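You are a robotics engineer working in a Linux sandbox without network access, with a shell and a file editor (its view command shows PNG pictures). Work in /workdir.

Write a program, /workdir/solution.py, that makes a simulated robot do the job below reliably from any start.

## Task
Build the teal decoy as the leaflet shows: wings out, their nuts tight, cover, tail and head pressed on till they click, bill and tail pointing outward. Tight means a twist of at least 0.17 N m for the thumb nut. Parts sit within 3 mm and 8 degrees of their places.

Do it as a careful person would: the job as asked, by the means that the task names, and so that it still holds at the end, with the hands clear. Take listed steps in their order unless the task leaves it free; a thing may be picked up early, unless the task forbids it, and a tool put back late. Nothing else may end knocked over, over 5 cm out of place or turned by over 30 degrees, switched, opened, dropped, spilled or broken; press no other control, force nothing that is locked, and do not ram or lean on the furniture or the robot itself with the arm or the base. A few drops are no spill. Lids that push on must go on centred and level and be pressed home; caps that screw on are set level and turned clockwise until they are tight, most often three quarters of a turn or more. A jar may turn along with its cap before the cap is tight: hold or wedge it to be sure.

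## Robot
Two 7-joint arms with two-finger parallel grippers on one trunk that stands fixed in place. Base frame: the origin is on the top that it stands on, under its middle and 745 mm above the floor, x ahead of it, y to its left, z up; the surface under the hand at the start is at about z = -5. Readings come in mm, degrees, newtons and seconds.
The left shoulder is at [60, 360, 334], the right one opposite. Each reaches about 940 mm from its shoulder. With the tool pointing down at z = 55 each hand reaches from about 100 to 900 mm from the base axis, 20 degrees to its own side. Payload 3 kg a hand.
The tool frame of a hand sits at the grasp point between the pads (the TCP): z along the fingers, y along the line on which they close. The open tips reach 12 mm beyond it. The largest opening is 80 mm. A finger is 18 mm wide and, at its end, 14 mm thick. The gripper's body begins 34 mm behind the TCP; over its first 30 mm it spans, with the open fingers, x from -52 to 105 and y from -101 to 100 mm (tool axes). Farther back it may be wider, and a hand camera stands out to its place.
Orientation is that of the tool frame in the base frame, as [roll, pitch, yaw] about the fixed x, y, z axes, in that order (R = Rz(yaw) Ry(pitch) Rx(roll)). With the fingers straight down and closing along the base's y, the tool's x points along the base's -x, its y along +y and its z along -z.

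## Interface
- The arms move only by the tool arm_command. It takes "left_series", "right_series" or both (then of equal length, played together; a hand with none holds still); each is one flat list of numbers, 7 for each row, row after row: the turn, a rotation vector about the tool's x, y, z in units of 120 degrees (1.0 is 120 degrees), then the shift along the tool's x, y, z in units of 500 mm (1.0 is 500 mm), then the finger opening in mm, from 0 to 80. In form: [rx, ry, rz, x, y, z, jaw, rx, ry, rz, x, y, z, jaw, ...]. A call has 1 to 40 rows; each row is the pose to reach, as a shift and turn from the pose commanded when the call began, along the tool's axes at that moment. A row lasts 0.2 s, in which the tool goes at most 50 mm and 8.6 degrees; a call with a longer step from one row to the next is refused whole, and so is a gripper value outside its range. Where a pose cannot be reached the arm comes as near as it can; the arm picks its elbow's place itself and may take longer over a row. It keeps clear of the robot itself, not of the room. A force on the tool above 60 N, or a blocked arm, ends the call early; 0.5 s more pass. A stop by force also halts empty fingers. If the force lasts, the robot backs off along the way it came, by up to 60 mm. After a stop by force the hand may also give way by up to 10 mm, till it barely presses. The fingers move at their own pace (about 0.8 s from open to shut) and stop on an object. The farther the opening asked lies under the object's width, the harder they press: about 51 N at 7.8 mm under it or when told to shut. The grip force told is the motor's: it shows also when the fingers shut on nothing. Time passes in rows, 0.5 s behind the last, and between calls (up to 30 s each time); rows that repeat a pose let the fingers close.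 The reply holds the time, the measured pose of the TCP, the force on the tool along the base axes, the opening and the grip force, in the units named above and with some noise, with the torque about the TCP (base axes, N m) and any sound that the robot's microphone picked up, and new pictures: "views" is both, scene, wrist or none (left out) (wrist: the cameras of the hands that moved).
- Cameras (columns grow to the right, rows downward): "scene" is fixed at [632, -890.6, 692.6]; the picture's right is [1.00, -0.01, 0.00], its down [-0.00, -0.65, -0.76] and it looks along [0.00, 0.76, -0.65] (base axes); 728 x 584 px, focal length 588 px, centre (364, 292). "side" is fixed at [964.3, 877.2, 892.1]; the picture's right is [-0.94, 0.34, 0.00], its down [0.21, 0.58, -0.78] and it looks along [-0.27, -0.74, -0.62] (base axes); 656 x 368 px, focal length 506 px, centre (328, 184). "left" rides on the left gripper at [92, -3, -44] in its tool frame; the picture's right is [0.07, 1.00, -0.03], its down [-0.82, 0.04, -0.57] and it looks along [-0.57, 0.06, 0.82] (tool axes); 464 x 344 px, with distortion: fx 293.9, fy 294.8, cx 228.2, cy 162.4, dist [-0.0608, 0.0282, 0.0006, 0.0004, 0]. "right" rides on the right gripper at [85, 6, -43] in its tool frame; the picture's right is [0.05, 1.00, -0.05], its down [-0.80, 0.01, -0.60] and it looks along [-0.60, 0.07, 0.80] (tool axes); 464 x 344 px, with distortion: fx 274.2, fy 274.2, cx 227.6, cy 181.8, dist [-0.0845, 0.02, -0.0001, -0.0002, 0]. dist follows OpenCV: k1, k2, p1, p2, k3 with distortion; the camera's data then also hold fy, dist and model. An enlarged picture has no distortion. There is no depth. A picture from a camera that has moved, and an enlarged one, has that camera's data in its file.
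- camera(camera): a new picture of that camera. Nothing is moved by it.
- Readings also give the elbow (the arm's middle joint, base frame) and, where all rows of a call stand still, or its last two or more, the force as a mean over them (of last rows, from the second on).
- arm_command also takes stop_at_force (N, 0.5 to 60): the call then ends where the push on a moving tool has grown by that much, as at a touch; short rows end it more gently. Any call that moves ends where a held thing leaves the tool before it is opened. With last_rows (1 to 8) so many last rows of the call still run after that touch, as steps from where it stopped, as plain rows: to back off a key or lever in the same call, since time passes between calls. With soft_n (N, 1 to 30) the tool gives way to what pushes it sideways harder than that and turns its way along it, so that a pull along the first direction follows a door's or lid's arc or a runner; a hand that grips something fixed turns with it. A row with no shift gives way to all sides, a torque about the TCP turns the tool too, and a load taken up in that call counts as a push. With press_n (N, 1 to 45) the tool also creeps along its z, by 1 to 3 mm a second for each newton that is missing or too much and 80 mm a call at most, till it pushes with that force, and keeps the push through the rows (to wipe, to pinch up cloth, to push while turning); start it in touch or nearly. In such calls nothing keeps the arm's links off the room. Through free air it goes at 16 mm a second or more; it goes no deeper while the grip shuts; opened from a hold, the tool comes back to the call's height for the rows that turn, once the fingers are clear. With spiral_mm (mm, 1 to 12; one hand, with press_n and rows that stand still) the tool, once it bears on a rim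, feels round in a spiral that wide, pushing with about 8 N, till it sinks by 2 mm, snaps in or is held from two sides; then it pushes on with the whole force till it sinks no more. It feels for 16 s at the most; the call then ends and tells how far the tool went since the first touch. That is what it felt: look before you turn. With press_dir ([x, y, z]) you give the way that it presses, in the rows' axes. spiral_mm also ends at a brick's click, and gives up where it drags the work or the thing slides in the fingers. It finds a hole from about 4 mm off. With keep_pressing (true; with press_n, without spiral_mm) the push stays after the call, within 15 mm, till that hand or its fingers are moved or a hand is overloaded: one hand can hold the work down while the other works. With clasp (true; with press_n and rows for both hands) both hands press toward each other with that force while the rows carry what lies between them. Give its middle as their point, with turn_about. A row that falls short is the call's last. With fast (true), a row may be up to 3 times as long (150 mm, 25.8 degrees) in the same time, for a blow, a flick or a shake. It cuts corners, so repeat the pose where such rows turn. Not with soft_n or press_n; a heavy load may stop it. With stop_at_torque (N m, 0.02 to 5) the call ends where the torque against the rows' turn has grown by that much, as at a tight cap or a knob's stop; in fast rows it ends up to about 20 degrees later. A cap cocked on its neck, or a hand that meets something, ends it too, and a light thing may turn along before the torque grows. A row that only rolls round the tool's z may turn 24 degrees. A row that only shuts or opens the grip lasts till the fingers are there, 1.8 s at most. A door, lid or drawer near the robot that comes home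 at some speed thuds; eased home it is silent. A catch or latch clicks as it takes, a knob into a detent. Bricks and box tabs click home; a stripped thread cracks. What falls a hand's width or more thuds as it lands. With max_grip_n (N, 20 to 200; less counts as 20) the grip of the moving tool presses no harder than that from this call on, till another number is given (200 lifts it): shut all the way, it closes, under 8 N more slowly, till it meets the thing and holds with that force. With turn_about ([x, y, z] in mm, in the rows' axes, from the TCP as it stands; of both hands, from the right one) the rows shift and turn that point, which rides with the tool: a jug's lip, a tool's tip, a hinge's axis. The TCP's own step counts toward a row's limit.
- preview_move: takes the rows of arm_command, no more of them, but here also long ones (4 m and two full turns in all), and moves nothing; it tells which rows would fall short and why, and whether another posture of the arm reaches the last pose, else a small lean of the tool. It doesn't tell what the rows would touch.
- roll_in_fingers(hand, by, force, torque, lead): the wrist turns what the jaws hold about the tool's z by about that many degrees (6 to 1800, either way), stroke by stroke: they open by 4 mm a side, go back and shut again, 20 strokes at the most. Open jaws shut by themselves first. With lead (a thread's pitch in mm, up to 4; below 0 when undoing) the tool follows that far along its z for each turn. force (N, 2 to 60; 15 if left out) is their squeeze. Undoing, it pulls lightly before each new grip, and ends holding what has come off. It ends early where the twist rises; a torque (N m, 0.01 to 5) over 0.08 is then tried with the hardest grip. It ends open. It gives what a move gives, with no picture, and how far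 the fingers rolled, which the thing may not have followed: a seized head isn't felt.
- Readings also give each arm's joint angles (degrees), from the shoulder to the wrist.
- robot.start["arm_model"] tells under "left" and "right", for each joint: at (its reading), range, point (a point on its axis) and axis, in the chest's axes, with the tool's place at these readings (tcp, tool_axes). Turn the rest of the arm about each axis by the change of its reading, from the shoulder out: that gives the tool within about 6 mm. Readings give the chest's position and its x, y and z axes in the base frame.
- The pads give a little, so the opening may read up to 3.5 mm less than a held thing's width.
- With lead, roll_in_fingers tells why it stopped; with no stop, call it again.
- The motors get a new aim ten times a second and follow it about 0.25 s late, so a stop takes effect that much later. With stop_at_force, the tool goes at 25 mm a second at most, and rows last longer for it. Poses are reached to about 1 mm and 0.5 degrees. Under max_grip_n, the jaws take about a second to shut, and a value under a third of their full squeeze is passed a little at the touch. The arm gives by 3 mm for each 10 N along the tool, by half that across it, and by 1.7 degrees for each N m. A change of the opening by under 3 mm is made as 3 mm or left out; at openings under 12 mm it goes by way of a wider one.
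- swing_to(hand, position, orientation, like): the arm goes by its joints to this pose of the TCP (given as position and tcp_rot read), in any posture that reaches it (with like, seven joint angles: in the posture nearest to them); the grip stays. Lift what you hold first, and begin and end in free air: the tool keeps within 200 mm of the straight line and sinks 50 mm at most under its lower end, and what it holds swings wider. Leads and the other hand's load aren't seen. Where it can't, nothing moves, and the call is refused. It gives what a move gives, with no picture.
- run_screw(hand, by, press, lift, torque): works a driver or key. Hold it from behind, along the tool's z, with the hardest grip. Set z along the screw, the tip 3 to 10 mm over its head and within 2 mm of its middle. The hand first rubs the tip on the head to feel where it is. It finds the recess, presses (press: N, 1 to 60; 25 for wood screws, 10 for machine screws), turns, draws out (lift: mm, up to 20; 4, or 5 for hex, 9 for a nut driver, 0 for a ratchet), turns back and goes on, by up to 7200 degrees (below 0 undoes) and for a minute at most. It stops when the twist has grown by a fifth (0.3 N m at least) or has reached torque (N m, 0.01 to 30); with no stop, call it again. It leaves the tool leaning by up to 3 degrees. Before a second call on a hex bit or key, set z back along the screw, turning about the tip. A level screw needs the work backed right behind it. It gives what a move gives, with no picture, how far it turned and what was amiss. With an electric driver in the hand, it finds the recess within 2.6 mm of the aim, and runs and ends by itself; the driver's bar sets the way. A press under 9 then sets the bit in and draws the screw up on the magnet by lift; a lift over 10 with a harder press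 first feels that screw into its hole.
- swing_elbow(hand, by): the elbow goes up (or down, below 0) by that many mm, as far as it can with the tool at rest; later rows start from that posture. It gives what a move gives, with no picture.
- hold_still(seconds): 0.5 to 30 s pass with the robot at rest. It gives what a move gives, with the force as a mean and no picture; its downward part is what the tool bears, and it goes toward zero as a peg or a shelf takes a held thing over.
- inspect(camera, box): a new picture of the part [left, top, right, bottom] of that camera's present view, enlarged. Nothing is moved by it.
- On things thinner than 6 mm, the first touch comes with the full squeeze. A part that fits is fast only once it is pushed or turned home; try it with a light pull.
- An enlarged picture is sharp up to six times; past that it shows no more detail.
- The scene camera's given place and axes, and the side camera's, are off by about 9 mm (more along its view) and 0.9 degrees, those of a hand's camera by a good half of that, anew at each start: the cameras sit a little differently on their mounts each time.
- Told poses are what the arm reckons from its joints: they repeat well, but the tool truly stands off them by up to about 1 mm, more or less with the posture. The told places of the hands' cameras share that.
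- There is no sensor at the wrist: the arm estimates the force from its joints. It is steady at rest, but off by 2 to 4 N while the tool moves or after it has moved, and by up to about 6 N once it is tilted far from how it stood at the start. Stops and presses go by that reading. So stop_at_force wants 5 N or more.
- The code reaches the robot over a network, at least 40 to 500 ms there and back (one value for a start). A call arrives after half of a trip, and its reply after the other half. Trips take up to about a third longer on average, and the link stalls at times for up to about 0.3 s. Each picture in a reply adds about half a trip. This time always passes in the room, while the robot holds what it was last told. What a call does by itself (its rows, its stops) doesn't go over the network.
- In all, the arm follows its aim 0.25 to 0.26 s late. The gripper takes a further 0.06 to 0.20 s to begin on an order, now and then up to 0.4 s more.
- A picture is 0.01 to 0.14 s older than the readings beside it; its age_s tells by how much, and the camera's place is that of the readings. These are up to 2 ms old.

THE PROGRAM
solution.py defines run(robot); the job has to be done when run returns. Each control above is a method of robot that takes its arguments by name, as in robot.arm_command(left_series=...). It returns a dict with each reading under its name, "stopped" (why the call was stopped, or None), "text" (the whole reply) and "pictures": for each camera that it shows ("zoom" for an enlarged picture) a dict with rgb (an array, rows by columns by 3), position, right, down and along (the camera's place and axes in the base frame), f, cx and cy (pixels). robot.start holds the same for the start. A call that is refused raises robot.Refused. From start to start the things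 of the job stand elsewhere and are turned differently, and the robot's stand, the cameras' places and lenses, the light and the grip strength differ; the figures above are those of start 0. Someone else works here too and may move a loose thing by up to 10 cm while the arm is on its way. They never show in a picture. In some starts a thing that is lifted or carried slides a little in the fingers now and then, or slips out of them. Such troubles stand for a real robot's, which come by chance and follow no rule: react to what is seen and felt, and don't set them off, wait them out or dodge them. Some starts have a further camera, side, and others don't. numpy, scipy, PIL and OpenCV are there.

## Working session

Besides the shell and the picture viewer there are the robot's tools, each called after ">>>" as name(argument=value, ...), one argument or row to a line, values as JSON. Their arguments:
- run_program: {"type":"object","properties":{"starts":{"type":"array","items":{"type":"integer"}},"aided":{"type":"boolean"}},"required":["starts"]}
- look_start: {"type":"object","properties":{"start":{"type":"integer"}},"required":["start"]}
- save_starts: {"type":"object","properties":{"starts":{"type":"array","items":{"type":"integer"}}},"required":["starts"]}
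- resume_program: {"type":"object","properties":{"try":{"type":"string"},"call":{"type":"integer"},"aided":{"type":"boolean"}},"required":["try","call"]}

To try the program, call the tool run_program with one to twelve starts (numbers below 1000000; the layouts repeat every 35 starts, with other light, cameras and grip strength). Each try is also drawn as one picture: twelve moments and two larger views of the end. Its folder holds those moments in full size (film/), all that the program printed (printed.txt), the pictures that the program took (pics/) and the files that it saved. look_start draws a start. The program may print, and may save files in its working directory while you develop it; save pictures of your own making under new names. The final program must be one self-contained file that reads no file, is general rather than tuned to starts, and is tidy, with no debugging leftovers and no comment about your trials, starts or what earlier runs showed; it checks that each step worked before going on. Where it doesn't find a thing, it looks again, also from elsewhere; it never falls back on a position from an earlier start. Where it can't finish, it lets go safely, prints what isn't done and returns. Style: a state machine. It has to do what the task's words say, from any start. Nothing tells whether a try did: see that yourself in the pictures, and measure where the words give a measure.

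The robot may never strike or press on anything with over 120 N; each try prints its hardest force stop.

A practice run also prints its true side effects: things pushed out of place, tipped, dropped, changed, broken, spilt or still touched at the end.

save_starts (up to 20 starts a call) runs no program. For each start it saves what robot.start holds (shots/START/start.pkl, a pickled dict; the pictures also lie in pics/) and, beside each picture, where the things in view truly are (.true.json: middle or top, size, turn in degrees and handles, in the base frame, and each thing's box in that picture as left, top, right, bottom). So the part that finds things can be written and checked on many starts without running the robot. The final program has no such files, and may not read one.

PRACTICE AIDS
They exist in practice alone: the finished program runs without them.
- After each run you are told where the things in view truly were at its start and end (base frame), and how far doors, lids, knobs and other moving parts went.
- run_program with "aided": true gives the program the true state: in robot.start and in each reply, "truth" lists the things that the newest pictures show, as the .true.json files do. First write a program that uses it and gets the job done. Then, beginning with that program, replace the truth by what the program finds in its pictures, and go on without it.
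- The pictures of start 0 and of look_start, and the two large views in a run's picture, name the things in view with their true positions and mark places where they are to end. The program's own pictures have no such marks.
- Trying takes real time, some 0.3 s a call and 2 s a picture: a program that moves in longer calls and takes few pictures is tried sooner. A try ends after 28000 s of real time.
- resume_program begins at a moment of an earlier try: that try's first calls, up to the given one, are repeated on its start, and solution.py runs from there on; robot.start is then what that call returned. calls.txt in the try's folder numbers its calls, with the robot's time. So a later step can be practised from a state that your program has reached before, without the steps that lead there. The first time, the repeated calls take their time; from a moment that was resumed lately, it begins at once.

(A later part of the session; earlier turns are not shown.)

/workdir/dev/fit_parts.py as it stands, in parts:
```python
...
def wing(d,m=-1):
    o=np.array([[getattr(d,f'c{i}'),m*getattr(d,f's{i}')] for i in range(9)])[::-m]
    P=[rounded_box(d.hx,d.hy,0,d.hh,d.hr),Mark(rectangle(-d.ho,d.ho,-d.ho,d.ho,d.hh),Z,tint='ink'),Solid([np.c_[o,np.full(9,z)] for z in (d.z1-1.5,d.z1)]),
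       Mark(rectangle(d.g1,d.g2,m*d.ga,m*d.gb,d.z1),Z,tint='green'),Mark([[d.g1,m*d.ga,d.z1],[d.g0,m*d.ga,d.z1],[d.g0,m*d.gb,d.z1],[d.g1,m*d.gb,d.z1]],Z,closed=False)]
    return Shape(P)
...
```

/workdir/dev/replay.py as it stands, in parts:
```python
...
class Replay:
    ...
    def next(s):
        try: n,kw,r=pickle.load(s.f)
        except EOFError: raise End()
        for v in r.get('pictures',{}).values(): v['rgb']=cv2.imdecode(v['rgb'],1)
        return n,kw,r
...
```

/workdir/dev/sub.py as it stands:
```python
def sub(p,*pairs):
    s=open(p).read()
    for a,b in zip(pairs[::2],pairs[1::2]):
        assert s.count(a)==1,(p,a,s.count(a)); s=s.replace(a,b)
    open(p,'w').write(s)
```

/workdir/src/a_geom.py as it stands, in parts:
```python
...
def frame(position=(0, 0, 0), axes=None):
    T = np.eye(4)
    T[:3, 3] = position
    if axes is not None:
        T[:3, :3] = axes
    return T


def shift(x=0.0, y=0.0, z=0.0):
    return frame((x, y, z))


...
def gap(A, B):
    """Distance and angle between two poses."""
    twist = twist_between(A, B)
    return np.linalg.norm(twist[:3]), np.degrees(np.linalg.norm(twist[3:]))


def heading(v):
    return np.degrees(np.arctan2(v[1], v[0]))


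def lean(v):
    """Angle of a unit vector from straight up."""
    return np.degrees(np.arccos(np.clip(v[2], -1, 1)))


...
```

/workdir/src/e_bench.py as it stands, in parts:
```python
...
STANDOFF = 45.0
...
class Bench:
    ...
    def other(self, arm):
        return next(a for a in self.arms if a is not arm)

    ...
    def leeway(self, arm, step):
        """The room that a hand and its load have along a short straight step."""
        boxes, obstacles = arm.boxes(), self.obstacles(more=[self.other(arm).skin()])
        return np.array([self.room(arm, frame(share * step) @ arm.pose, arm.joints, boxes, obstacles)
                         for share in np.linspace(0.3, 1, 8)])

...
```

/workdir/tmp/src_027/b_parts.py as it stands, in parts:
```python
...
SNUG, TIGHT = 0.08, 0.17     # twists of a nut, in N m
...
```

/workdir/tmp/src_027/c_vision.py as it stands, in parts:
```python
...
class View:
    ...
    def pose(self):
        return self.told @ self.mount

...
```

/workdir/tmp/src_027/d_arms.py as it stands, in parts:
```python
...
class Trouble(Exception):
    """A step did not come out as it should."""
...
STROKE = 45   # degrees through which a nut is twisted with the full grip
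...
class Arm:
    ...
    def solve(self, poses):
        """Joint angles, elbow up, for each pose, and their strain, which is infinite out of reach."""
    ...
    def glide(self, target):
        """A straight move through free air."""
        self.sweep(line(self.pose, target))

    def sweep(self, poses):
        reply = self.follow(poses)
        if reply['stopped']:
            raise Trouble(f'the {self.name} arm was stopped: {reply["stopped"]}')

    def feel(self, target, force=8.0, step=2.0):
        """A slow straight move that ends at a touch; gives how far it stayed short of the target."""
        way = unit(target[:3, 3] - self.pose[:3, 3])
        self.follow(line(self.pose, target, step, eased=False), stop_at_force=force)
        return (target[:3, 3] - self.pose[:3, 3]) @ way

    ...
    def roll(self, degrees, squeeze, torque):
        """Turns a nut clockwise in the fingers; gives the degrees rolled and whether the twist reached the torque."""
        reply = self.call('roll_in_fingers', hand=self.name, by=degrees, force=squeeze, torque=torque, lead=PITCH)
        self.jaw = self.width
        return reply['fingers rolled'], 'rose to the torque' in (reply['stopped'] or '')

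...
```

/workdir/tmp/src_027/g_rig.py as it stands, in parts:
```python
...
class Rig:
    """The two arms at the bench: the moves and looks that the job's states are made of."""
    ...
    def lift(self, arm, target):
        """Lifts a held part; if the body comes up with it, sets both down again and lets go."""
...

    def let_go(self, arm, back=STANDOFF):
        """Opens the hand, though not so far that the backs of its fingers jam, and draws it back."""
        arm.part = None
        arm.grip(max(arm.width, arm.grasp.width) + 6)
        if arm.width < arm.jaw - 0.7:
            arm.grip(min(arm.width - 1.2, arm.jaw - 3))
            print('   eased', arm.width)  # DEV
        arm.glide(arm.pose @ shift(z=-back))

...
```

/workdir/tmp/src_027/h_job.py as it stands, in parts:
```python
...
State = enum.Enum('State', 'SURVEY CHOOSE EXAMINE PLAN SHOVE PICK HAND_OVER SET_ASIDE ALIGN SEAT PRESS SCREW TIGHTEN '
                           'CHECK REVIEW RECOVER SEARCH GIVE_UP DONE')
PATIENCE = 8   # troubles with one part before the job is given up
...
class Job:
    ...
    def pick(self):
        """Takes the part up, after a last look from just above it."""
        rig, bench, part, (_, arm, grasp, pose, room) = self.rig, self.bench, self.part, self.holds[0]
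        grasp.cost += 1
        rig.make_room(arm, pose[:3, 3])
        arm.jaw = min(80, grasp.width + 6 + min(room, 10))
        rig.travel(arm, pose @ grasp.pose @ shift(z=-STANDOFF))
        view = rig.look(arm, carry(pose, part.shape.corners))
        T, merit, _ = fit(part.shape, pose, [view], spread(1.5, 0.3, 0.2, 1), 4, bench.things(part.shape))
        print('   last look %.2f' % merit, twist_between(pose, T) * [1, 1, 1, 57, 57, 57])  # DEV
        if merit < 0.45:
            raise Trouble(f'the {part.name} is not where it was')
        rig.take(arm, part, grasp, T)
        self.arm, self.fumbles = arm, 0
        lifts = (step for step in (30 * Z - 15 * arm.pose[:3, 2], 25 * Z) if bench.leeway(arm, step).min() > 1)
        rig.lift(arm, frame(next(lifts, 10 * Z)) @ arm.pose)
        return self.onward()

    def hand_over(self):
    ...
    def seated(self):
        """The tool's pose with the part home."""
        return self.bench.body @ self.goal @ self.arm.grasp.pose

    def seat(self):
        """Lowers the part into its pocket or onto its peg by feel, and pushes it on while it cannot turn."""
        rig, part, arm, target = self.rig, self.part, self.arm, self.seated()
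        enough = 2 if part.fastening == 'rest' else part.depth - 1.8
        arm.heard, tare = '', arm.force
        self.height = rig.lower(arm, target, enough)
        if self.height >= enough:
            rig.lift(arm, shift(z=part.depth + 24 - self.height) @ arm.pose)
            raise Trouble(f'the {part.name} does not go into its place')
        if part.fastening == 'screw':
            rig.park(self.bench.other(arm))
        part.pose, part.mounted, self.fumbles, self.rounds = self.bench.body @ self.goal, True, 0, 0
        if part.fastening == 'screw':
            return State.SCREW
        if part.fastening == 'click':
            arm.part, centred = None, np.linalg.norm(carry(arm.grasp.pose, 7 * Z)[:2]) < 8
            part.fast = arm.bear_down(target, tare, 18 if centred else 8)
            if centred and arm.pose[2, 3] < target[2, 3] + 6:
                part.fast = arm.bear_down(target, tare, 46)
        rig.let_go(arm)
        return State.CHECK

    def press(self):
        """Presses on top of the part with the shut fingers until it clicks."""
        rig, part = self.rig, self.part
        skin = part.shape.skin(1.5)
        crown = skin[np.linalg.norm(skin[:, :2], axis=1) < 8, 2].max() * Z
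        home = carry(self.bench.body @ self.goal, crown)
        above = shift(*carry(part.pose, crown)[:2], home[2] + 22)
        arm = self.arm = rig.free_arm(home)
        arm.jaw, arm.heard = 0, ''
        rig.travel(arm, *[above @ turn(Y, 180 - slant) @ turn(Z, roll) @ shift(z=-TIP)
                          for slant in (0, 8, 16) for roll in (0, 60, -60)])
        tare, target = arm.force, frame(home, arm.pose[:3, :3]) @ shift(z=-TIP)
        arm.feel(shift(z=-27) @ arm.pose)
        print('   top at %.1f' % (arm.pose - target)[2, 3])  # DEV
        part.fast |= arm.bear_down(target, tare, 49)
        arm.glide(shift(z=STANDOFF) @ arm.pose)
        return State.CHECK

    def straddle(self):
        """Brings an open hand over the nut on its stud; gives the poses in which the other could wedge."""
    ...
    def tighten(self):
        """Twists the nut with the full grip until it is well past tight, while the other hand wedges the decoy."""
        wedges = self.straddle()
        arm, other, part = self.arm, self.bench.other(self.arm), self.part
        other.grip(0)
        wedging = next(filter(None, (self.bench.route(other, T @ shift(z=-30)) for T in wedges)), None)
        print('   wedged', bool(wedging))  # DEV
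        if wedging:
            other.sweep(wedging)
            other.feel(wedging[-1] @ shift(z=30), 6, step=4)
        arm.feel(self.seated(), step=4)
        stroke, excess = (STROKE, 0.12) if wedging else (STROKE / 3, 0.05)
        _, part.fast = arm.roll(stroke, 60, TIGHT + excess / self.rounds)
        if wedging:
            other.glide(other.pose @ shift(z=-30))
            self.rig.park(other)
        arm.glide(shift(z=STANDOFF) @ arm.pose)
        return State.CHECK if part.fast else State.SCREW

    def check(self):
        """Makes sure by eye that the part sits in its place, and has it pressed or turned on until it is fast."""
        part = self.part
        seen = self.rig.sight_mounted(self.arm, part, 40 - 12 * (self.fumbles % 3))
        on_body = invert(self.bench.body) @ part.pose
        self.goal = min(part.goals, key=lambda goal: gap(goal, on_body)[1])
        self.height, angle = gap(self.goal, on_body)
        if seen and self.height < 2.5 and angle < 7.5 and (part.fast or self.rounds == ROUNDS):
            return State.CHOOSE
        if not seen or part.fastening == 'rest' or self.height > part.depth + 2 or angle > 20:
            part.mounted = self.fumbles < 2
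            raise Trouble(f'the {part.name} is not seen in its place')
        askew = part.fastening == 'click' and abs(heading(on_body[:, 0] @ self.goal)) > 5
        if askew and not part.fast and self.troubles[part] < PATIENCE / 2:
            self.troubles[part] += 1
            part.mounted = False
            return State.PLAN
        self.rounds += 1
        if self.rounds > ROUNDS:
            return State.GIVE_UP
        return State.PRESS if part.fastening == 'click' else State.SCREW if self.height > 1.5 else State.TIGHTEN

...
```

```bash
cd /workdir && cat > tmp/e3.py <<'E'
import sys; sys.path.insert(0,'dev')
from sub import sub
sub('src/h_job.py',
'''        rig.lift(arm, frame(next(lifts, 10 * Z)) @ arm.pose)
''','''        rig.lift(arm, frame(next(lifts, 10 * Z)) @ arm.pose)
        rig.draw_in(arm)
''',
'''        arm.glide(shift(z=STANDOFF) @ arm.pose)
        return State.CHECK

    def tighten(self):''','''        wing = self.bench.parts[self.bench.parts.index(self.part) - 2]
        wing.pose = self.bench.body @ wing.goals[0]   # the nut draws it level
        arm.glide(shift(z=STANDOFF) @ arm.pose)
        return State.CHECK

    def tighten(self):''',
'''        print('   wedged', bool(wedging))  # DEV
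        if wedging:
            other.sweep(wedging)
            other.feel(wedging[-1] @ shift(z=30), 6, step=4)
        arm.feel(self.seated(), step=4)
        stroke, excess = (STROKE, 0.12) if wedging else (STROKE / 3, 0.05)
        _, part.fast = arm.roll(stroke, 60, TIGHT + excess / self.rounds)
''','''        if wedging:
            other.sweep(wedging)
        wedged = wedging and max(gap(other.pose, wedging[-1])) < 4 and other.feel(wedging[-1] @ shift(z=30), 6, step=4) < 5
        print('   wedged', bool(wedged), other.pose[:3, 3] - self.seated()[:3, 3], '%.0f' % lean(-other.pose[:3, 2]))  # DEV
        strokes, excess = ([STROKE] * 3, 0.12) if wedged else ([STROKE / 3], 0.05)
        while strokes and not part.fast:
            arm.feel(self.seated(), step=4)
            _, part.fast = arm.roll(strokes.pop(), 60, TIGHT + excess / self.rounds)
''',
'''        return State.CHECK if part.fast else State.SCREW
''','''        return State.CHECK
''',
'''        if not seen or part.fastening == 'rest' or self.height > part.depth + 2 or angle > 20:
            part.mounted = self.fumbles < 2
            raise Trouble(f'the {part.name} is not seen in its place')
        askew = part.fastening == 'click' and abs(heading(on_body[:, 0] @ self.goal)) > 5
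        if askew and not part.fast and self.troubles[part] < PATIENCE / 2:
            self.troubles[part] += 1
''','''        amiss = part.fastening == 'rest' or self.height > part.depth + 2 or angle > 20
        if not seen or amiss and not self.fumbles:
            part.mounted = self.fumbles < 2
            raise Trouble(f'the {part.name} is not seen in its place')
        askew = part.fastening == 'click' and abs(heading(on_body[:, 0] @ self.goal)) > 5
        if amiss or askew and not part.fast and self.troubles[part] < PATIENCE / 2:
            self.troubles[part] += 1
''')
sub('src/g_rig.py','''    def let_go(self''','''    def draw_in(self, arm):
        """Draws a part that has just been lifted away from the table's far edge, if there is room to do it low."""
        back = np.clip(arm.pose[0, 3] - 560, 0, 90)
        steps = [rise * Z - back * X for rise in (10, 35, 60) if back > 50]
        step = next((step for step in steps if self.bench.leeway(arm, step).min() > 10), None)
        if step is not None:
            arm.glide(frame(step) @ arm.pose)

    def let_go(self''')
E
python3 tmp/e3.py; cat src/f_find.py; cat dev/sum.py
```

```text
# ---------------------------------------------------------------- finding things on the table

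CELL, CORNER, CELLS = 2.0, np.array([200.0, -660.0]), np.array([370, 660])
DIRECTIONS = 12
# Hues as the logarithms of red and of blue over green, with the table as grey, and how far they may be off.
HUES = {'red': ((0.7, -0.15), (0.3, 0.3)), 'rust': ((0.48, -0.27), (0.2, 0.2)), 'brass': ((0.22, -0.62), (0.18, 0.32)),
        'brown': ((0.1, -0.11), (0.12, 0.14)), 'blue': ((-0.1, 0.4), (0.3, 0.2)), 'black': ((0.04, 0), (0.16, 0.14)),
        'grey': ((0.12, -0.12), (0.25, 0.28))}


class Chart:
    """What views from above show on level planes over the table: edges, by their direction, and hues."""

    def __init__(self, views, table):
        self.views, self.table, self.layers = views, table, {}
        self.hues = {v: np.log((v.smooth[..., ::2] + 8) / (v.smooth[..., 1:2] + 8)) for v in views}
        self.whites = {v: np.percentile([w.smooth[::9, ::9, 0] for w in views if w.mount is v.mount], 75) for v in views}
        greys = [np.median([self.hues[w][::9, ::9] for w in views if w.mount is v.mount], axis=(0, 1, 2)) for v in views]
        for view, grey in zip(views, greys):
            self.hues[view] -= grey
        self.sheets = [sheet for sheet in map(self.sheet, views) if sheet]

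    def sheet(self, view):
        """A view laid flat on the table; its channels are the edge directions and, last, what it covers."""
        x, y = (np.arange(2 * n) * CELL / 2 + c - CELL / 4 for n, c in zip(CELLS, CORNER))
        back = invert(view.pose)[:3]
        lens = np.array([[view.f, 0, view.centre[0]], [0, view.f, view.centre[1]], [0, 0, 1]])
        H = lens @ back @ [[CELL / 2, 0, x[0]], [0, CELL / 2, y[0]], [0, 0, self.table], [0, 0, 1]]
        clear = np.pad(np.ones(view.size[::-1] - 6, np.uint8), 3)
        for shape, T in view.blockers[:1]:
            for solid in shape.solids:
                outline = np.clip(view.project(carry(T, solid.rings.reshape(-1, 3))), -3000, 3000)
                cv2.fillConvexPoly(clear, cv2.convexHull(outline.astype(np.int32)), 0)
        covered = cv2.warpPerspective(clear, H, (len(x), len(y)), flags=cv2.WARP_INVERSE_MAP)[::2, ::2]
        left, top, width, height = cv2.boundingRect(covered)
        if min(width, height) < 4:
            return None
        covered = covered[top:top + height, left:left + width].astype(np.float32)
        flat = cv2.warpPerspective(np.sqrt(view.smooth + 10), H @ [[1, 0, 2 * left], [0, 1, 2 * top], [0, 0, 1]],
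                                   (2 * width, 2 * height), flags=cv2.WARP_INVERSE_MAP | cv2.INTER_LINEAR,
                                   borderMode=cv2.BORDER_REPLICATE)
        rise = cv2.Sobel(flat, cv2.CV_32F, 1, 0, scale=0.125) + 1j * cv2.Sobel(flat, cv2.CV_32F, 0, 1, scale=0.125)
        doubled = (rise ** 2).sum(-1)
        strength = abs(doubled) / (abs(doubled) + 0.06)
        channels = []
        for k in range(DIRECTIONS):
            edges = strength * (0.5 - 0.5 * np.cos(np.angle(doubled) - np.float32(2 * np.pi * k / DIRECTIONS))) ** 10
            edges = cv2.resize(cv2.dilate(edges, np.ones((3, 3))), (width, height), interpolation=cv2.INTER_AREA)
            channels.append(cv2.GaussianBlur(edges, (0, 0), 0.6) * covered)
        return view.pose[:3, 3], (left, top), channels + [covered]

    def layer(self, z):
        """The edges that the views agree on at a height, 0 to 100 for each direction and cell."""
        if z not in self.layers:
            total = np.zeros((DIRECTIONS + 1, *CELLS[::-1]), np.float32)
            for eye, corner, channels in self.sheets:
                shrink = (eye[2] - z) / (eye[2] - self.table)
                under = (eye[:2] - CORNER) / CELL
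                offset = under + shrink * (corner - under)
                left, top = np.maximum(offset.astype(int), 0)
                window = total[:, top:top + channels[0].shape[0], left:left + channels[0].shape[1]]
                for part, channel in zip(window, channels):
                    part += cv2.warpAffine(channel, np.c_[shrink * np.eye(2), offset - (left, top)], part.shape[::-1])
            self.layers[z] = (100 * total[:-1] / (total[-1] + 0.4)).astype(np.uint8)
        return self.layers[z]

    def guesses(self, shape, ups, levels, allowed, count=6):
        """The resting poses at which most of a shape's outline lies on edges, within the allowed cells."""
        found = []
        for up, level in itertools.product(ups, levels):
            rest = shift(z=level) @ resting(shape, up)
            index, fraction, _, _ = shape.outline(carry(invert(rest), 3000 * Z), 40 + int(shape.radius / 2))
            points = carry(rest, shape.on_edges(index, fraction))
            angles = heading((carry(rest, shape.on_edges(index, fraction + 0.1)) - points).T)
            layers = [self.layer(z) for z in 4 * np.rint(points[:, 2] / 4)]
            rim = int(np.linalg.norm(points[:, :2], axis=1).max() / CELL) + 1
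            left, top, width, height = cv2.boundingRect(allowed[rim:-rim, rim:-rim])
            if not width:
                continue
            first, window = np.array([left, top]) + rim, allowed[rim + top:, rim + left:][:height, :width]
            crosswise = (abs(wrap(angles, 180)) > 45).astype(int)
            for yaw in np.linspace(0, 360, min(3 * rim, 120), endpoint=False):
                cells = np.rint(carry(turn(Z, yaw), points)[:, :2] / CELL).astype(int) + first
                directions = np.rint((angles + yaw) * DIRECTIONS / 180).astype(int) % DIRECTIONS
                totals = np.zeros((2, height, width), np.int16)
                for layer, group, k, (i, j) in zip(layers, crosswise, directions, cells):
                    totals[group] += layer[k, j:j + height, i:i + width]
                total = totals[0] + totals[1] + 2 * np.minimum(*totals)
                _, most, _, cell = cv2.minMaxLoc(total * window)
                found.append((most / len(points), shift(*CORNER + CELL * (first + cell)) @ turn(Z, yaw) @ rest))
        kept, marks = [], shape.skin(8)[::1 + len(shape.skin(8)) // 150]
        for _, T in sorted(found, key=lambda f: -f[0])[:150]:
            if len(kept) < count and all(cdist(carry(T, marks), carry(K, shape.skin())).min(1).max() > 6 for K in kept):
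                kept.append(T)
        return kept

    def tinged(self, part, view, pixels):
        """Which of the pixels have about the part's hue; of a pale part, only its shaded faces count."""
        (hue, leeway), hues = HUES[part.colour], read(self.hues[view], pixels)
        bare = part.shape.pale & (read(view.smooth, pixels)[..., 0] > 0.87 * self.whites[view])
        return (np.linalg.norm((hues - hue) / leeway, axis=-1) < 1.3) & ~bare

    def blots(self, part, allowed):
        """Small patches of the allowed cells near which every view shows something of the part's colour."""
        places, kept = cell_places(self.table + BOARD), np.ones(CELLS[::-1], np.uint8)
        for view in self.views:
            pixels = view.project(places)
            blots = np.uint8(self.tinged(part, view, pixels) | ~view.holds(pixels))
            kept &= cv2.dilate(cv2.erode(blots, disc(2)), disc(20))
        _, labels, stats, _ = cv2.connectedComponentsWithStats(cv2.erode(kept, disc(12)) & cv2.erode(allowed, disc(16)))
        small = [label for label in np.argsort(-stats[:, cv2.CC_STAT_AREA]) if stats[label, 2:4].max() * CELL < 140]
        return [cv2.dilate(np.uint8(labels == label), disc(12)) & allowed for label in small[:5]]

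    def likeness(self, part, T, things):
        """How well the colours at a pose suit the part, from 0 to 1."""
        hues, tinged, skin = [np.zeros((1, 2))], [[0]], part.shape.skin()
        for view in showing(self.views, carry(T, skin)):
            points = carry(T, skin[~part.shape.hides(skin, carry(invert(T), view.pose[:3, 3]))])
            pixels, seen = view.project(points)[None], view.shows(points, things)
            hues.append(read(self.hues[view], pixels)[0, seen])
            tinged.append((self.tinged(part, view, pixels)[0] & seen)[view.shows(points)])
        hue, leeway = HUES[part.colour]
        miss = (((np.median(np.vstack(hues), 0) - hue) / leeway) ** 2).sum()
        self.share = np.concatenate(tinged).mean()  # DEV
        taken = footprint(things[1:])[footprint([(part.shape, T)]) > 0]
        return np.exp(-0.1 * miss ** 2 - 2 * (taken.sum() / (len(taken) + 1)) ** 2) * min(1, 0.4 + 3 * np.concatenate(tinged).mean())

    def find(self, part, ups, levels, things, allowed):
        """The pose of a part that the views bear out best, and how well; where edges fail, its colour leads."""
        def best_in(cells):
            fits = [fit_part(part, guess, showing(self.views, carry(guess, part.shape.corners)), things, count=110)
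                    for guess in self.guesses(part.shape, ups, levels, cells)]
            return best([(None, 0.0)] + [(T, merit * self.likeness(part, T, things)) for T, merit in fits])

        found = best_in(allowed)
        return found if found[1] > 0.52 else best([found, *map(best_in, self.blots(part, allowed))])

    def ground(self, things):
        """Points on the boards, and bare level spots among the things, each with its free radius."""
        places, votes = cell_places(self.table + BOARD), np.zeros(CELLS[::-1])
        for view in self.views:
            pixels = view.project(places)
            red, blue = cv2.split(read(self.hues[view], pixels))
            votes += view.holds(pixels) * np.where((red > 0.15) & (blue < -0.2) & (red - blue > 0.45), 2, -1)
        orange = cv2.morphologyEx((votes > 0) & ~cv2.dilate(footprint(things), disc(8)), cv2.MORPH_OPEN, disc(10))
        covered = cv2.dilate(footprint(things[1:]), disc(24))
        boards = np.zeros_like(orange)
        count, labels = cv2.connectedComponents(cv2.dilate(orange, disc(12)) | covered)
        for label in range(1, count):
            cells = cv2.findNonZero(orange * (labels == label))
            if cells is not None and max(cv2.minAreaRect(cells)[1]) * CELL < 340:
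                cv2.fillConvexPoly(boards, cv2.boxPoints(cv2.minAreaRect(cells)).astype(np.int32), 1)
        boards = cv2.dilate(boards | orange, disc(4))
        edges = np.where(boards, *(self.layer(4 * round(z / 4)).max(0) for z in (self.table + BOARD + 4, self.table)))
        bare = ((edges < 45) | covered) & (votes != 0) & (cv2.morphologyEx(boards, cv2.MORPH_GRADIENT, disc(6)) == 0)
        among = np.array([carry(T, shape.middle)[:2] for shape, T in things] + [(360, 450), (360, -450)])
        inside = cv2.fillConvexPoly(np.zeros_like(orange), cv2.convexHull(np.int32((among - CORNER) / CELL)), 1)
        places[boards == 0, 2] = self.table
        spots = np.dstack([places, CELL * cv2.distanceTransform(bare, cv2.DIST_L2, 3) * inside])[::8, ::8]
        return places[::2, ::2][boards[::2, ::2] > 0] - 1.5 * Z, spots.reshape(-1, 4)


def cell_places(z):
    return np.dstack([*(CORNER[:, None, None] + CELL * np.indices(CELLS[::-1])[::-1]), np.full(CELLS[::-1], z)])


def disc(radius):
    return cv2.getStructuringElement(cv2.MORPH_ELLIPSE, (2 * int(radius / CELL) + 1,) * 2)


def around(points, radius):
    """The cells within the radius of any of the points."""
    return footprint([(Shape([lathe([(radius, 0), (radius, 1)])]), frame(point)) for point in points])


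def footprint(things):
    """The cells that the things stand over."""
    covered = np.zeros(CELLS[::-1], np.uint8)
    for shape, T in things:
        for solid in shape.solids:
            cells = np.rint((carry(T, solid.rings.reshape(-1, 3))[:, :2] - CORNER) / CELL)
            cv2.fillConvexPoly(covered, cv2.convexHull(cells.astype(np.int32)), 1)
    return covered
import sys,glob,re,pickle,numpy as np
from logs import load
for run in sorted(r for a in sys.argv[1:] for r in glob.glob('runs/'+a+'*')):
    O=open(run+'/out.txt').read(); L=O.splitlines(); print('==',run[5:])
    mn=lambda pat:min([float(x) for x in re.findall(pat,O)],default=-1)
    print('  cal %.2f found %.2f exam %.2f last %.2f body %.2f held %.2f check %.2f'%tuple(mn(p) for p in (r'calibrated (\S+)',r'found [a-z ]+ (0\S+)',r'examined (\S+)',r'last look (\S+)',r'body merit (\S+)',r'held merit \S+ (\S+)',r'check (\S+)')),'| handovers',O.count('HAND_OVER'),'asides',O.count('SET_ASIDE'),'shoves',O.count('SHOVE'),'doubtful',O.count('doubtful'),'presses',O.count('PRESS'),'screws',O.count('SCREW'))
    st=''
    for l in L:
        if l[:2].isupper(): st=l
        if l.startswith('Trouble'): print('  ',st,'->',l[9:150])
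    for m in re.finditer(r'TIGHTEN(.*?)\n(.*?)(?=\nCHOOSE|\nSCREW|\nTIGHTEN|\nRECOVER)',O,re.S):
        t=m.group(2); yaw=sum(float(x) for x in re.findall(r'body merit.* (\S+) *\]',t)); w=re.search(r'wedged (\w+)',t)
        print('   tighten',m.group(1),'wedged',w and w.group(1),'rose' if 'rose to the torque' in t else 'NOT', re.findall(r'fingers rolled: (\S+)',t),'body turned %.1f'%yaw)
```

```bash
cd /workdir && cat > tmp/e4.py <<'E'
import sys; sys.path.insert(0,'dev')
from sub import sub
sub('src/g_rig.py','''        steps = [rise * Z - back * X for rise in (10, 35, 60) if back > 50]
        step = next((step for step in steps if self.bench.leeway(arm, step).min() > 10), None)
        if step is not None:
            arm.glide(frame(step) @ arm.pose)
''','''        for step in [rise * Z - back * X for rise in (10, 35, 60) if back > 50]:
            if self.bench.leeway(arm, step).min() > 10 and arm.solve([frame(step) @ arm.pose])[1][0] < np.inf:
                arm.glide(frame(step) @ arm.pose)
                return
''')
E
python3 tmp/e4.py; cat dev/logwrap.py; cat > dev/exp_cock.py <<'E'
_lower, _once = Rig.lower, []
def _lower2(self, arm, target, enough):
    short = _lower(self, arm, target, enough)
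    if arm.part.name == 'right wing' and not _once:
        _once.append(1); print('   TEST: released high'); arm.glide(shift(z=9.5) @ arm.pose)
    return short
Rig.lower = _lower2
E
python3 dev/build.py exp_cock logwrap
```

```text
# ---- development wrapper ----
import pickle as _pickle, time as _time, sys as _sys
np.set_printoptions(precision=2, suppress=True, linewidth=200, legacy='1.25')
class _Log:
    def __init__(s, robot):
        s._r = robot; s.start = robot.start; s.Refused = robot.Refused
        s._f = open('log.pkl', 'wb'); s.n = 0; s.t = 0; s._put('start', {}, robot.start)
    def _put(s, name, kw, r):
        q = dict(r); q['pictures'] = {k: dict(v, rgb=cv2.imencode('.png', v['rgb'])[1]) for k, v in r.get('pictures', {}).items()}
        _pickle.dump((name, kw, q), s._f); s._f.flush()
    def __getattr__(s, name):
        def call(**kw):
            try: r = getattr(s._r, name)(**kw)
            except s.Refused as e: s._put('refused', kw, {'text': str(e)}); raise
            s.n += 1; s._put(name, kw, r); s.t = r.get('time_s', s.t)
            if name not in ('inspect', 'camera'):
                extra = [l for l in r['text'].splitlines() if not l.startswith(('left_', 'right_', 'time_s', 'chest', 'left joints allow', 'right joints allow'))]
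                if extra: print('      [%d %s]' % (s.n, name), ' | '.join(extra)[:330])
            return r
        return call
def _traced(name):
    f = getattr(Job, name)
    def g(self):
        print('%s %s  #%d t=%.0f' % (name.upper(), self.part.name if self.part else '', self.robot.n, self.robot.t))
        b = self.bench
        if name == 'choose':
            _pickle.dump(dict(model={k: b.arms[0].readings[k] for k in ('arm_model', 'chest position', 'chest axes')}, mounts=[a.mount for a in b.arms], body=b.body, table=b.table, scale=b.hull.radius / body_shape().radius,
                parts=[(p.pose, p.mounted) for p in b.parts], fixtures=b.fixtures, spots=b.spots, leaflet=self.leaflet, n=self.robot.n), open('state_%d.pkl' % self.robot.n, 'wb'))
        if name == 'survey' and _RESUME:
            R = _RESUME; b.body, b.table, b.hull, b.parts, b.fixtures, b.spots, self.leaflet = R['body'], R['table'], b.hull.scaled(R['scale']), kit(R['scale']), R['fixtures'], R['spots'], R['leaflet']
            for a, m in zip(b.arms, R['mounts']): a.mount[:] = m
            for p, (T, m) in zip(b.parts, R['parts']): p.pose, p.mounted = T, m
            return State.CHOOSE
        return f(self)
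    setattr(Job, name, g)
for _s in State:
    if hasattr(Job, _s.name.lower()): _traced(_s.name.lower())
_run = run
def run(robot):
    log = _Log(robot)
    if _RESUME: log.start = {**_RESUME['model'], **robot.start}; log.n = _RESUME['n']
    t = _time.time()
    out = _sys.stdout; _sys.stdout = open('out.txt', 'w', buffering=1)
    try:
        _run(log)
    finally:
        _sys.stdout = out; L = open('out.txt').readlines()
        print('troubles %d | %s | real %.0f cpu %.0f MB %d' % (sum(l.startswith('Trouble') for l in L), L[-1].strip()[-200:], _time.time() - t, _time.process_time(), __import__('resource').getrusage(0).ru_maxrss // 1024))
2078 lines
```

>>> run_program(
  starts=[43,91,65,101,124,165,96,88],
)

```text
start 43: the program ran to its end; ended at 1587 s after 429 calls; force stops 0; side effects: none; picture: runs/028_start43/film.png
truly, at the start (base frame, mm): teal decoy body middle [668.0, 52.0, 47.0], turned -94.0 degrees; decoy battery pack middle [691.0, 421.0, 39.0], turned 59.0 degrees; wing motor middle [767.0, 385.0, 14.0], turned -83.0 degrees; remote receiver middle [680.0, 214.0, 15.0], turned 86.0 degrees; decoy wing middle [546.0, -309.0, 17.0], turned 120.0 degrees; decoy wing middle [513.0, -197.0, 16.0], turned 93.0 degrees; back cover middle [594.0, 328.0, 22.0], turned 118.0 degrees; thumb nut middle [709.0, -166.0, 5.0], turned 24.0 degrees; thumb nut middle [698.0, -242.0, 5.0], turned -43.0 degrees; decoy tail middle [501.0, 387.0, 26.0], turned 55.0 degrees; decoy head middle [535.0, 195.0, 16.0], turned -116.0 degrees; wing board middle [546.0, -265.0, 7.0], turned 99.0 degrees; orange parts board middle [574.0, 343.0, 4.0], turned 91.0 degrees
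truly, at the end (base frame, mm): teal decoy body middle [667.0, 51.0, 47.0], turned -94.0 degrees; decoy battery pack middle [669.0, 79.0, 52.0], turned 85.0 degrees; wing motor middle [666.0, 42.0, 58.0], turned -94.0 degrees; remote receiver middle [664.0, 12.0, 63.0], turned 86.0 degrees; decoy wing middle [785.0, 41.0, 78.0], turned -95.0 degrees; decoy wing middle [549.0, 60.0, 78.0], turned -95.0 degrees; back cover middle [667.0, 50.0, 75.0], turned 86.0 degrees; thumb nut middle [712.0, 56.0, 92.0], turned -66.0 degrees; thumb nut middle [623.0, 62.0, 92.0], turned -108.0 degrees; decoy tail middle [660.0, -63.0, 79.0], turned -92.0 degrees; decoy head middle [675.0, 157.0, 95.0], turned -94.0 degrees; orange t-shirt middle [521.0, 698.0, 25.0], its own corners (two of the hem, then the upper outer ends) [[571.0, 572.0, -1.0], [534.0, 797.0, -1.0], [429.0, 689.0, 1.0], [481.0, 619.0, -2.0]], the middle of its top edge [443.0, 720.0, 10.0], 18% lying open; orange parts board middle [574.0, 343.0, 4.0], turned 91.0 degrees; wing board middle [546.0, -265.0, 7.0], turned 99.0 degrees
troubles 0 | The decoy is built. | real 1393 cpu 75 MB 368

start 91: the program ran to its end; ended at 1633 s after 497 calls; force stops 0; side effects: none; picture: runs/028_start91/film.png
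truly, at the start (base frame, mm): teal decoy body middle [659.0, 60.0, 39.0], turned 91.0 degrees; decoy battery pack middle [664.0, 436.0, 31.0], turned -86.0 degrees; wing motor middle [693.0, 340.0, 26.0], turned 0.0 degrees; remote receiver middle [736.0, 405.0, 9.0], turned -172.0 degrees; decoy wing middle [540.0, -294.0, 11.0], turned -172.0 degrees; decoy wing middle [460.0, -180.0, 11.0], turned -91.0 degrees; back cover middle [573.0, 332.0, 15.0], turned -176.0 degrees; thumb nut middle [555.0, -91.0, 11.0], turned 63.0 degrees; thumb nut middle [622.0, -165.0, 11.0], turned 112.0 degrees; decoy tail middle [477.0, 409.0, 19.0], turned 132.0 degrees; decoy head middle [493.0, 322.0, 22.0], turned 115.0 degrees; orange parts board middle [576.0, 352.0, -2.0], turned 96.0 degrees; wing board middle [531.0, -210.0, 1.0], turned 122.0 degrees
truly, at the end (base frame, mm): teal decoy body middle [657.0, 50.0, 39.0], turned 77.0 degrees; decoy battery pack middle [651.0, 24.0, 44.0], turned -103.0 degrees; wing motor middle [659.0, 58.0, 49.0], turned -103.0 degrees; remote receiver middle [665.0, 85.0, 54.0], turned 77.0 degrees; decoy wing middle [547.0, 76.0, 68.0], turned 76.0 degrees; decoy wing middle [766.0, 23.0, 68.0], turned 76.0 degrees; back cover middle [657.0, 50.0, 66.0], turned -103.0 degrees; thumb nut middle [613.0, 52.0, 82.0], turned 147.0 degrees; thumb nut middle [696.0, 32.0, 82.0], turned -50.0 degrees; decoy tail middle [681.0, 155.0, 69.0], turned 77.0 degrees; decoy head middle [633.0, -49.0, 85.0], turned 76.0 degrees; orange t-shirt middle [554.0, 736.0, 19.0], its own corners (two of the hem, then the upper outer ends) [[598.0, 608.0, -7.0], [571.0, 835.0, -7.0], [461.0, 731.0, -5.0], [510.0, 659.0, -7.0]], the middle of its top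 edge [476.0, 762.0, 4.0], 18% lying open; orange parts board middle [576.0, 352.0, -2.0], turned 96.0 degrees
truly, parts that move: brown card box inner wall turns from 90 (shut) to 0 (open) degrees: -0 at the start, -0 to -0 on the way, -0 at the end
troubles 2 | The decoy is built. | real 1464 cpu 84 MB 364

start 65: the program ran to its end; ended at 1364 s after 390 calls; force stops 0; side effects: none; picture: runs/028_start65/film.png
truly, at the start (base frame, mm): teal decoy body middle [687.0, -40.0, 46.0], turned -87.0 degrees; decoy battery pack middle [634.0, 213.0, 39.0], turned 39.0 degrees; wing motor middle [696.0, 303.0, 33.0], turned -104.0 degrees; remote receiver middle [692.0, 377.0, 29.0], turned -67.0 degrees; decoy wing middle [510.0, -381.0, 19.0], turned 105.0 degrees; decoy wing middle [497.0, -281.0, 19.0], turned 107.0 degrees; back cover middle [613.0, 317.0, 23.0], turned 74.0 degrees; thumb nut middle [643.0, -232.0, 19.0], turned -155.0 degrees; thumb nut middle [626.0, -330.0, 19.0], turned 169.0 degrees; decoy tail middle [518.0, 355.0, 26.0], turned -142.0 degrees; decoy head middle [536.0, 190.0, 20.0], turned -21.0 degrees; orange parts board middle [592.0, 303.0, 6.0], turned 79.0 degrees; wing board middle [537.0, -317.0, 9.0], turned 102.0 degrees; decoy leaflet middle [208.0, -19.0, 132.0], turned 77.0 degrees
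truly, at the end (base frame, mm): teal decoy body middle [685.0, -43.0, 46.0], turned -92.0 degrees; decoy battery pack middle [687.0, -18.0, 51.0], turned 88.0 degrees; wing motor middle [684.0, -52.0, 56.0], turned -92.0 degrees; remote receiver middle [684.0, -80.0, 61.0], turned -92.0 degrees; decoy wing middle [796.0, -49.0, 75.0], turned -93.0 degrees; decoy wing middle [575.0, -38.0, 75.0], turned -93.0 degrees; back cover middle [685.0, -44.0, 72.0], turned 88.0 degrees; thumb nut middle [727.0, -38.0, 88.0], turned 119.0 degrees; thumb nut middle [644.0, -34.0, 88.0], turned 79.0 degrees; decoy tail middle [681.0, -149.0, 75.0], turned -92.0 degrees; decoy head middle [689.0, 56.0, 91.0], turned -92.0 degrees; orange t-shirt middle [551.0, 649.0, 27.0], its own corners (two of the hem, then the upper outer ends) [[595.0, 521.0, 1.0], [568.0, 747.0, 1.0], [458.0, 644.0, 3.0], [507.0, 572.0, 1.0]], the middle of its top edge [473.0, 674.0, 12.0], 18% lying open; wing board middle [537.0, -317.0, 9.0], turned 102.0 degrees; orange parts board middle [592.0, 303.0, 6.0], turned 79.0 degrees
troubles 0 | The decoy is built. | real 1286 cpu 74 MB 366

start 101: the program ran to its end; ended at 1501 s after 416 calls; force stops 0; side effects: none; picture: runs/028_start101/film.png
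truly, at the start (base frame, mm): teal decoy body middle [487.0, -5.0, 44.0], turned -63.0 degrees; decoy battery pack middle [718.0, 204.0, 24.0], turned 110.0 degrees; wing motor middle [641.0, 289.0, 31.0], turned 147.0 degrees; remote receiver middle [603.0, 198.0, 26.0], turned -160.0 degrees; decoy wing middle [578.0, -372.0, 8.0], turned -34.0 degrees; decoy wing middle [604.0, -229.0, 14.0], turned -154.0 degrees; back cover middle [563.0, 272.0, 20.0], turned -46.0 degrees; thumb nut middle [687.0, -301.0, 15.0], turned -1.0 degrees; thumb nut middle [736.0, -376.0, 4.0], turned -2.0 degrees; decoy tail middle [466.0, 337.0, 24.0], turned -144.0 degrees; decoy head middle [471.0, 180.0, 30.0], turned -52.0 degrees; orange parts board middle [564.0, 285.0, 3.0], turned 93.0 degrees; wing board middle [606.0, -278.0, 5.0], turned 77.0 degrees; decoy leaflet middle [199.0, -12.0, 129.0], turned 92.0 degrees
truly, at the end (base frame, mm): teal decoy body middle [479.0, -5.0, 44.0], turned -79.0 degrees; decoy battery pack middle [474.0, 21.0, 49.0], turned 101.0 degrees; wing motor middle [480.0, -14.0, 54.0], turned 101.0 degrees; remote receiver middle [485.0, -42.0, 59.0], turned 101.0 degrees; decoy wing middle [590.0, 16.0, 73.0], turned -79.0 degrees; decoy wing middle [368.0, -26.0, 73.0], turned -79.0 degrees; back cover middle [479.0, -6.0, 71.0], turned -79.0 degrees; thumb nut middle [435.0, -6.0, 87.0], turned 165.0 degrees; thumb nut middle [519.0, 11.0, 87.0], turned 112.0 degrees; decoy tail middle [499.0, -111.0, 74.0], turned -79.0 degrees; decoy head middle [459.0, 95.0, 90.0], turned -79.0 degrees; orange t-shirt middle [510.0, 665.0, 24.0], its own corners (two of the hem, then the upper outer ends) [[562.0, 540.0, -2.0], [522.0, 764.0,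 -2.0], [418.0, 655.0, 0.0], [471.0, 586.0, -2.0]], the middle of its top edge [431.0, 686.0, 9.0], 18% lying open; orange parts board middle [564.0, 285.0, 3.0], turned 93.0 degrees; wing board middle [606.0, -278.0, 5.0], turned 77.0 degrees
troubles 1 | The decoy is built. | real 1406 cpu 82 MB 365

start 124: the program ran to its end; ended at 1568 s after 494 calls; force stops 0; side effects: none; picture: runs/028_start124/film.png
truly, at the start (base frame, mm): teal decoy body middle [653.0, 22.0, 44.0], turned -155.0 degrees; decoy battery pack middle [691.0, 245.0, 35.0], turned 84.0 degrees; wing motor middle [594.0, 418.0, 18.0], turned -135.0 degrees; remote receiver middle [642.0, 233.0, 24.0], turned 137.0 degrees; decoy wing middle [586.0, -343.0, 13.0], turned 7.0 degrees; decoy wing middle [562.0, -215.0, 15.0], turned -83.0 degrees; back cover middle [571.0, 278.0, 18.0], turned -132.0 degrees; thumb nut middle [687.0, -351.0, 2.0], turned 22.0 degrees; thumb nut middle [687.0, -267.0, 15.0], turned -107.0 degrees; decoy tail middle [459.0, 282.0, 22.0], turned -161.0 degrees; decoy head middle [460.0, 182.0, 24.0], turned 105.0 degrees; orange parts board middle [552.0, 287.0, 1.0], turned 105.0 degrees; wing board middle [599.0, -250.0, 5.0], turned 103.0 degrees; decoy leaflet middle [194.0, -38.0, 127.0], turned 88.0 degrees
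truly, at the end (base frame, mm): teal decoy body middle [654.0, 19.0, 44.0], turned -159.0 degrees; decoy battery pack middle [679.0, 29.0, 49.0], turned 21.0 degrees; wing motor middle [646.0, 16.0, 55.0], turned 21.0 degrees; remote receiver middle [618.0, 6.0, 60.0], turned 21.0 degrees; decoy wing middle [694.0, -91.0, 75.0], turned -160.0 degrees; decoy wing middle [612.0, 130.0, 75.0], turned -160.0 degrees; back cover middle [653.0, 19.0, 72.0], turned -159.0 degrees; thumb nut middle [677.0, -19.0, 89.0], turned 3.0 degrees; thumb nut middle [645.0, 64.0, 89.0], turned -71.0 degrees; decoy tail middle [548.0, -21.0, 75.0], turned -159.0 degrees; decoy head middle [752.0, 57.0, 92.0], turned -159.0 degrees; orange t-shirt middle [459.0, 677.0, 22.0], its own corners (two of the hem, then the upper outer ends) [[519.0, 556.0, -4.0], [463.0, 777.0, -4.0], [367.0, 661.0, -1.0], [425.0, 596.0, -4.0]], the middle of its top edge [378.0, 692.0, 8.0], 18% lying open; orange parts board middle [552.0, 287.0, 1.0], turned 105.0 degrees; wing board middle [599.0, -250.0, 5.0], turned 103.0 degrees
troubles 2 | The decoy is built. | real 1469 cpu 117 MB 361

start 165: the program ran to its end; ended at 2571 s after 855 calls; force stops 0; side effects: none; picture: runs/028_start165/film.png
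truly, at the start (base frame, mm): teal decoy body middle [529.0, 39.0, 47.0], turned -172.0 degrees; decoy battery pack middle [676.0, 353.0, 26.0], turned 169.0 degrees; wing motor middle [590.0, 195.0, 32.0], turned -109.0 degrees; remote receiver middle [604.0, 224.0, 27.0], turned 67.0 degrees; decoy wing middle [531.0, -330.0, 18.0], turned 144.0 degrees; decoy wing middle [496.0, -178.0, 18.0], turned -107.0 degrees; back cover middle [537.0, 274.0, 21.0], turned -107.0 degrees; thumb nut middle [732.0, -243.0, 5.0], turned 69.0 degrees; thumb nut middle [625.0, -287.0, 18.0], turned -50.0 degrees; decoy tail middle [423.0, 306.0, 25.0], turned 178.0 degrees; decoy head middle [513.0, 153.0, 16.0], turned 179.0 degrees; wing board middle [553.0, -235.0, 7.0], turned 102.0 degrees; orange parts board middle [524.0, 286.0, 3.0], turned 92.0 degrees
truly, at the end (base frame, mm): teal decoy body middle [546.0, 39.0, 47.0], turned 167.0 degrees; decoy battery pack middle [573.0, 33.0, 52.0], turned 167.0 degrees; wing motor middle [537.0, 41.0, 58.0], turned 167.0 degrees; remote receiver middle [508.0, 47.0, 63.0], turned -13.0 degrees; decoy wing middle [518.0, -77.0, 78.0], turned 166.0 degrees; decoy wing middle [573.0, 155.0, 78.0], turned 166.0 degrees; back cover middle [545.0, 39.0, 75.0], turned -13.0 degrees; thumb nut middle [564.0, 81.0, 93.0], turned -147.0 degrees; thumb nut middle [543.0, -6.0, 93.0], turned 56.0 degrees; decoy tail middle [434.0, 65.0, 79.0], turned 166.0 degrees; decoy head middle [650.0, 15.0, 96.0], turned 168.0 degrees; orange t-shirt middle [464.0, 665.0, 25.0], its own corners (two of the hem, then the upper outer ends) [[518.0, 541.0, -1.0], [474.0, 765.0, -1.0], [372.0, 654.0, 1.0], [426.0, 585.0, -2.0]], the middle of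 its top edge [385.0, 685.0, 10.0], 18% lying open; orange parts board middle [524.0, 286.0, 3.0], turned 92.0 degrees; wing board middle [551.0, -234.0, 7.0], turned 102.0 degrees
troubles 12 | The decoy is built. | real 2265 cpu 217 MB 372

start 96: the program ran to its end; ended at 1480 s after 403 calls; force stops 0; side effects: none; picture: runs/028_start96/film.png
truly, at the start (base frame, mm): teal decoy body middle [525.0, 86.0, 42.0], turned 98.0 degrees; decoy battery pack middle [767.0, 344.0, 10.0], turned -6.0 degrees; wing motor middle [590.0, 481.0, 29.0], turned 132.0 degrees; remote receiver middle [654.0, 308.0, 24.0], turned -145.0 degrees; decoy wing middle [555.0, -329.0, 6.0], turned 167.0 degrees; decoy wing middle [482.0, -136.0, 11.0], turned -98.0 degrees; back cover middle [585.0, 372.0, 18.0], turned -29.0 degrees; thumb nut middle [724.0, -93.0, 2.0], turned 180.0 degrees; thumb nut middle [687.0, -275.0, 14.0], turned -57.0 degrees; decoy tail middle [473.0, 418.0, 22.0], turned 37.0 degrees; decoy head middle [481.0, 273.0, 14.0], turned -99.0 degrees; orange parts board middle [575.0, 388.0, 1.0], turned 90.0 degrees; wing board middle [577.0, -194.0, 4.0], turned 92.0 degrees; decoy leaflet middle [195.0, 71.0, 128.0], turned 82.0 degrees
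truly, at the end (base frame, mm): teal decoy body middle [523.0, 78.0, 42.0], turned 90.0 degrees; decoy battery pack middle [523.0, 52.0, 47.0], turned 90.0 degrees; wing motor middle [523.0, 87.0, 52.0], turned 90.0 degrees; remote receiver middle [523.0, 115.0, 57.0], turned 90.0 degrees; decoy wing middle [412.0, 79.0, 71.0], turned 90.0 degrees; decoy wing middle [635.0, 78.0, 71.0], turned 90.0 degrees; back cover middle [523.0, 79.0, 68.0], turned -90.0 degrees; thumb nut middle [481.0, 71.0, 84.0], turned -136.0 degrees; thumb nut middle [565.0, 71.0, 84.0], turned -47.0 degrees; decoy tail middle [523.0, 186.0, 72.0], turned 90.0 degrees; decoy head middle [523.0, -22.0, 88.0], turned 90.0 degrees; orange parts board middle [575.0, 388.0, 1.0], turned 90.0 degrees; orange t-shirt middle [498.0, 760.0, 23.0], its own corners (two of the hem, then the upper outer ends) [[552.0, 636.0, -3.0], [507.0, 859.0, -4.0], [406.0, 748.0, -1.0], [460.0, 680.0, -4.0]], the middle of its top edge [418.0, 779.0, 8.0], 18% lying open
truly, parts that move: brown card box right side turns from 90 (shut) to 0 (open) degrees: -0 at the start, -0 to -0 on the way, -0 at the end; brown card box right front ear turns from 90 (shut) to 0 (open) degrees: -0 at the start, -0 to -0 on the way, -0 at the end
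troubles 0 | The decoy is built. | real 1441 cpu 107 MB 364

start 88: the program ran to its end; ended at 1481 s after 463 calls; force stops 0; side effects: none; picture: runs/028_start88/film.png
truly, at the start (base frame, mm): teal decoy body middle [476.0, 86.0, 39.0], turned 92.0 degrees; decoy battery pack middle [653.0, 225.0, 32.0], turned 167.0 degrees; wing motor middle [682.0, 472.0, 14.0], turned 98.0 degrees; remote receiver middle [644.0, 268.0, 22.0], turned -123.0 degrees; decoy wing middle [576.0, -267.0, 9.0], turned -84.0 degrees; decoy wing middle [548.0, -139.0, 9.0], turned 85.0 degrees; back cover middle [577.0, 362.0, 16.0], turned 15.0 degrees; thumb nut middle [736.0, -160.0, -1.0], turned 178.0 degrees; thumb nut middle [720.0, -286.0, -1.0], turned -38.0 degrees; decoy tail middle [470.0, 402.0, 19.0], turned 71.0 degrees; decoy head middle [488.0, 271.0, 22.0], turned -14.0 degrees; orange parts board middle [559.0, 338.0, -2.0], turned 79.0 degrees; wing board middle [582.0, -187.0, 1.0], turned 103.0 degrees
truly, at the end (base frame, mm): teal decoy body middle [474.0, 91.0, 39.0], turned 84.0 degrees; decoy battery pack middle [471.0, 64.0, 44.0], turned 84.0 degrees; wing motor middle [475.0, 99.0, 49.0], turned 84.0 degrees; remote receiver middle [478.0, 126.0, 54.0], turned -96.0 degrees; decoy wing middle [363.0, 102.0, 68.0], turned 84.0 degrees; decoy wing middle [585.0, 79.0, 68.0], turned 84.0 degrees; back cover middle [474.0, 91.0, 65.0], turned -96.0 degrees; thumb nut middle [515.0, 79.0, 82.0], turned 83.0 degrees; thumb nut middle [431.0, 87.0, 82.0], turned 39.0 degrees; decoy tail middle [485.0, 197.0, 69.0], turned 84.0 degrees; decoy head middle [464.0, -9.0, 85.0], turned 85.0 degrees; orange t-shirt middle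 [493.0, 749.0, 20.0], its own corners (two of the hem, then the upper outer ends) [[548.0, 625.0, -6.0], [502.0, 848.0, -6.0], [401.0, 736.0, -4.0], [456.0, 668.0, -7.0]], the middle of its top edge [414.0, 768.0, 5.0], 18% lying open; orange parts board middle [559.0, 338.0, -2.0], turned 79.0 degrees
truly, parts that move: brown card box inner wall turns from 90 (shut) to 0 (open) degrees: -0 at the start, -0 to -0 on the way, -0 at the end
troubles 2 | The decoy is built. | real 1394 cpu 115 MB 364
```

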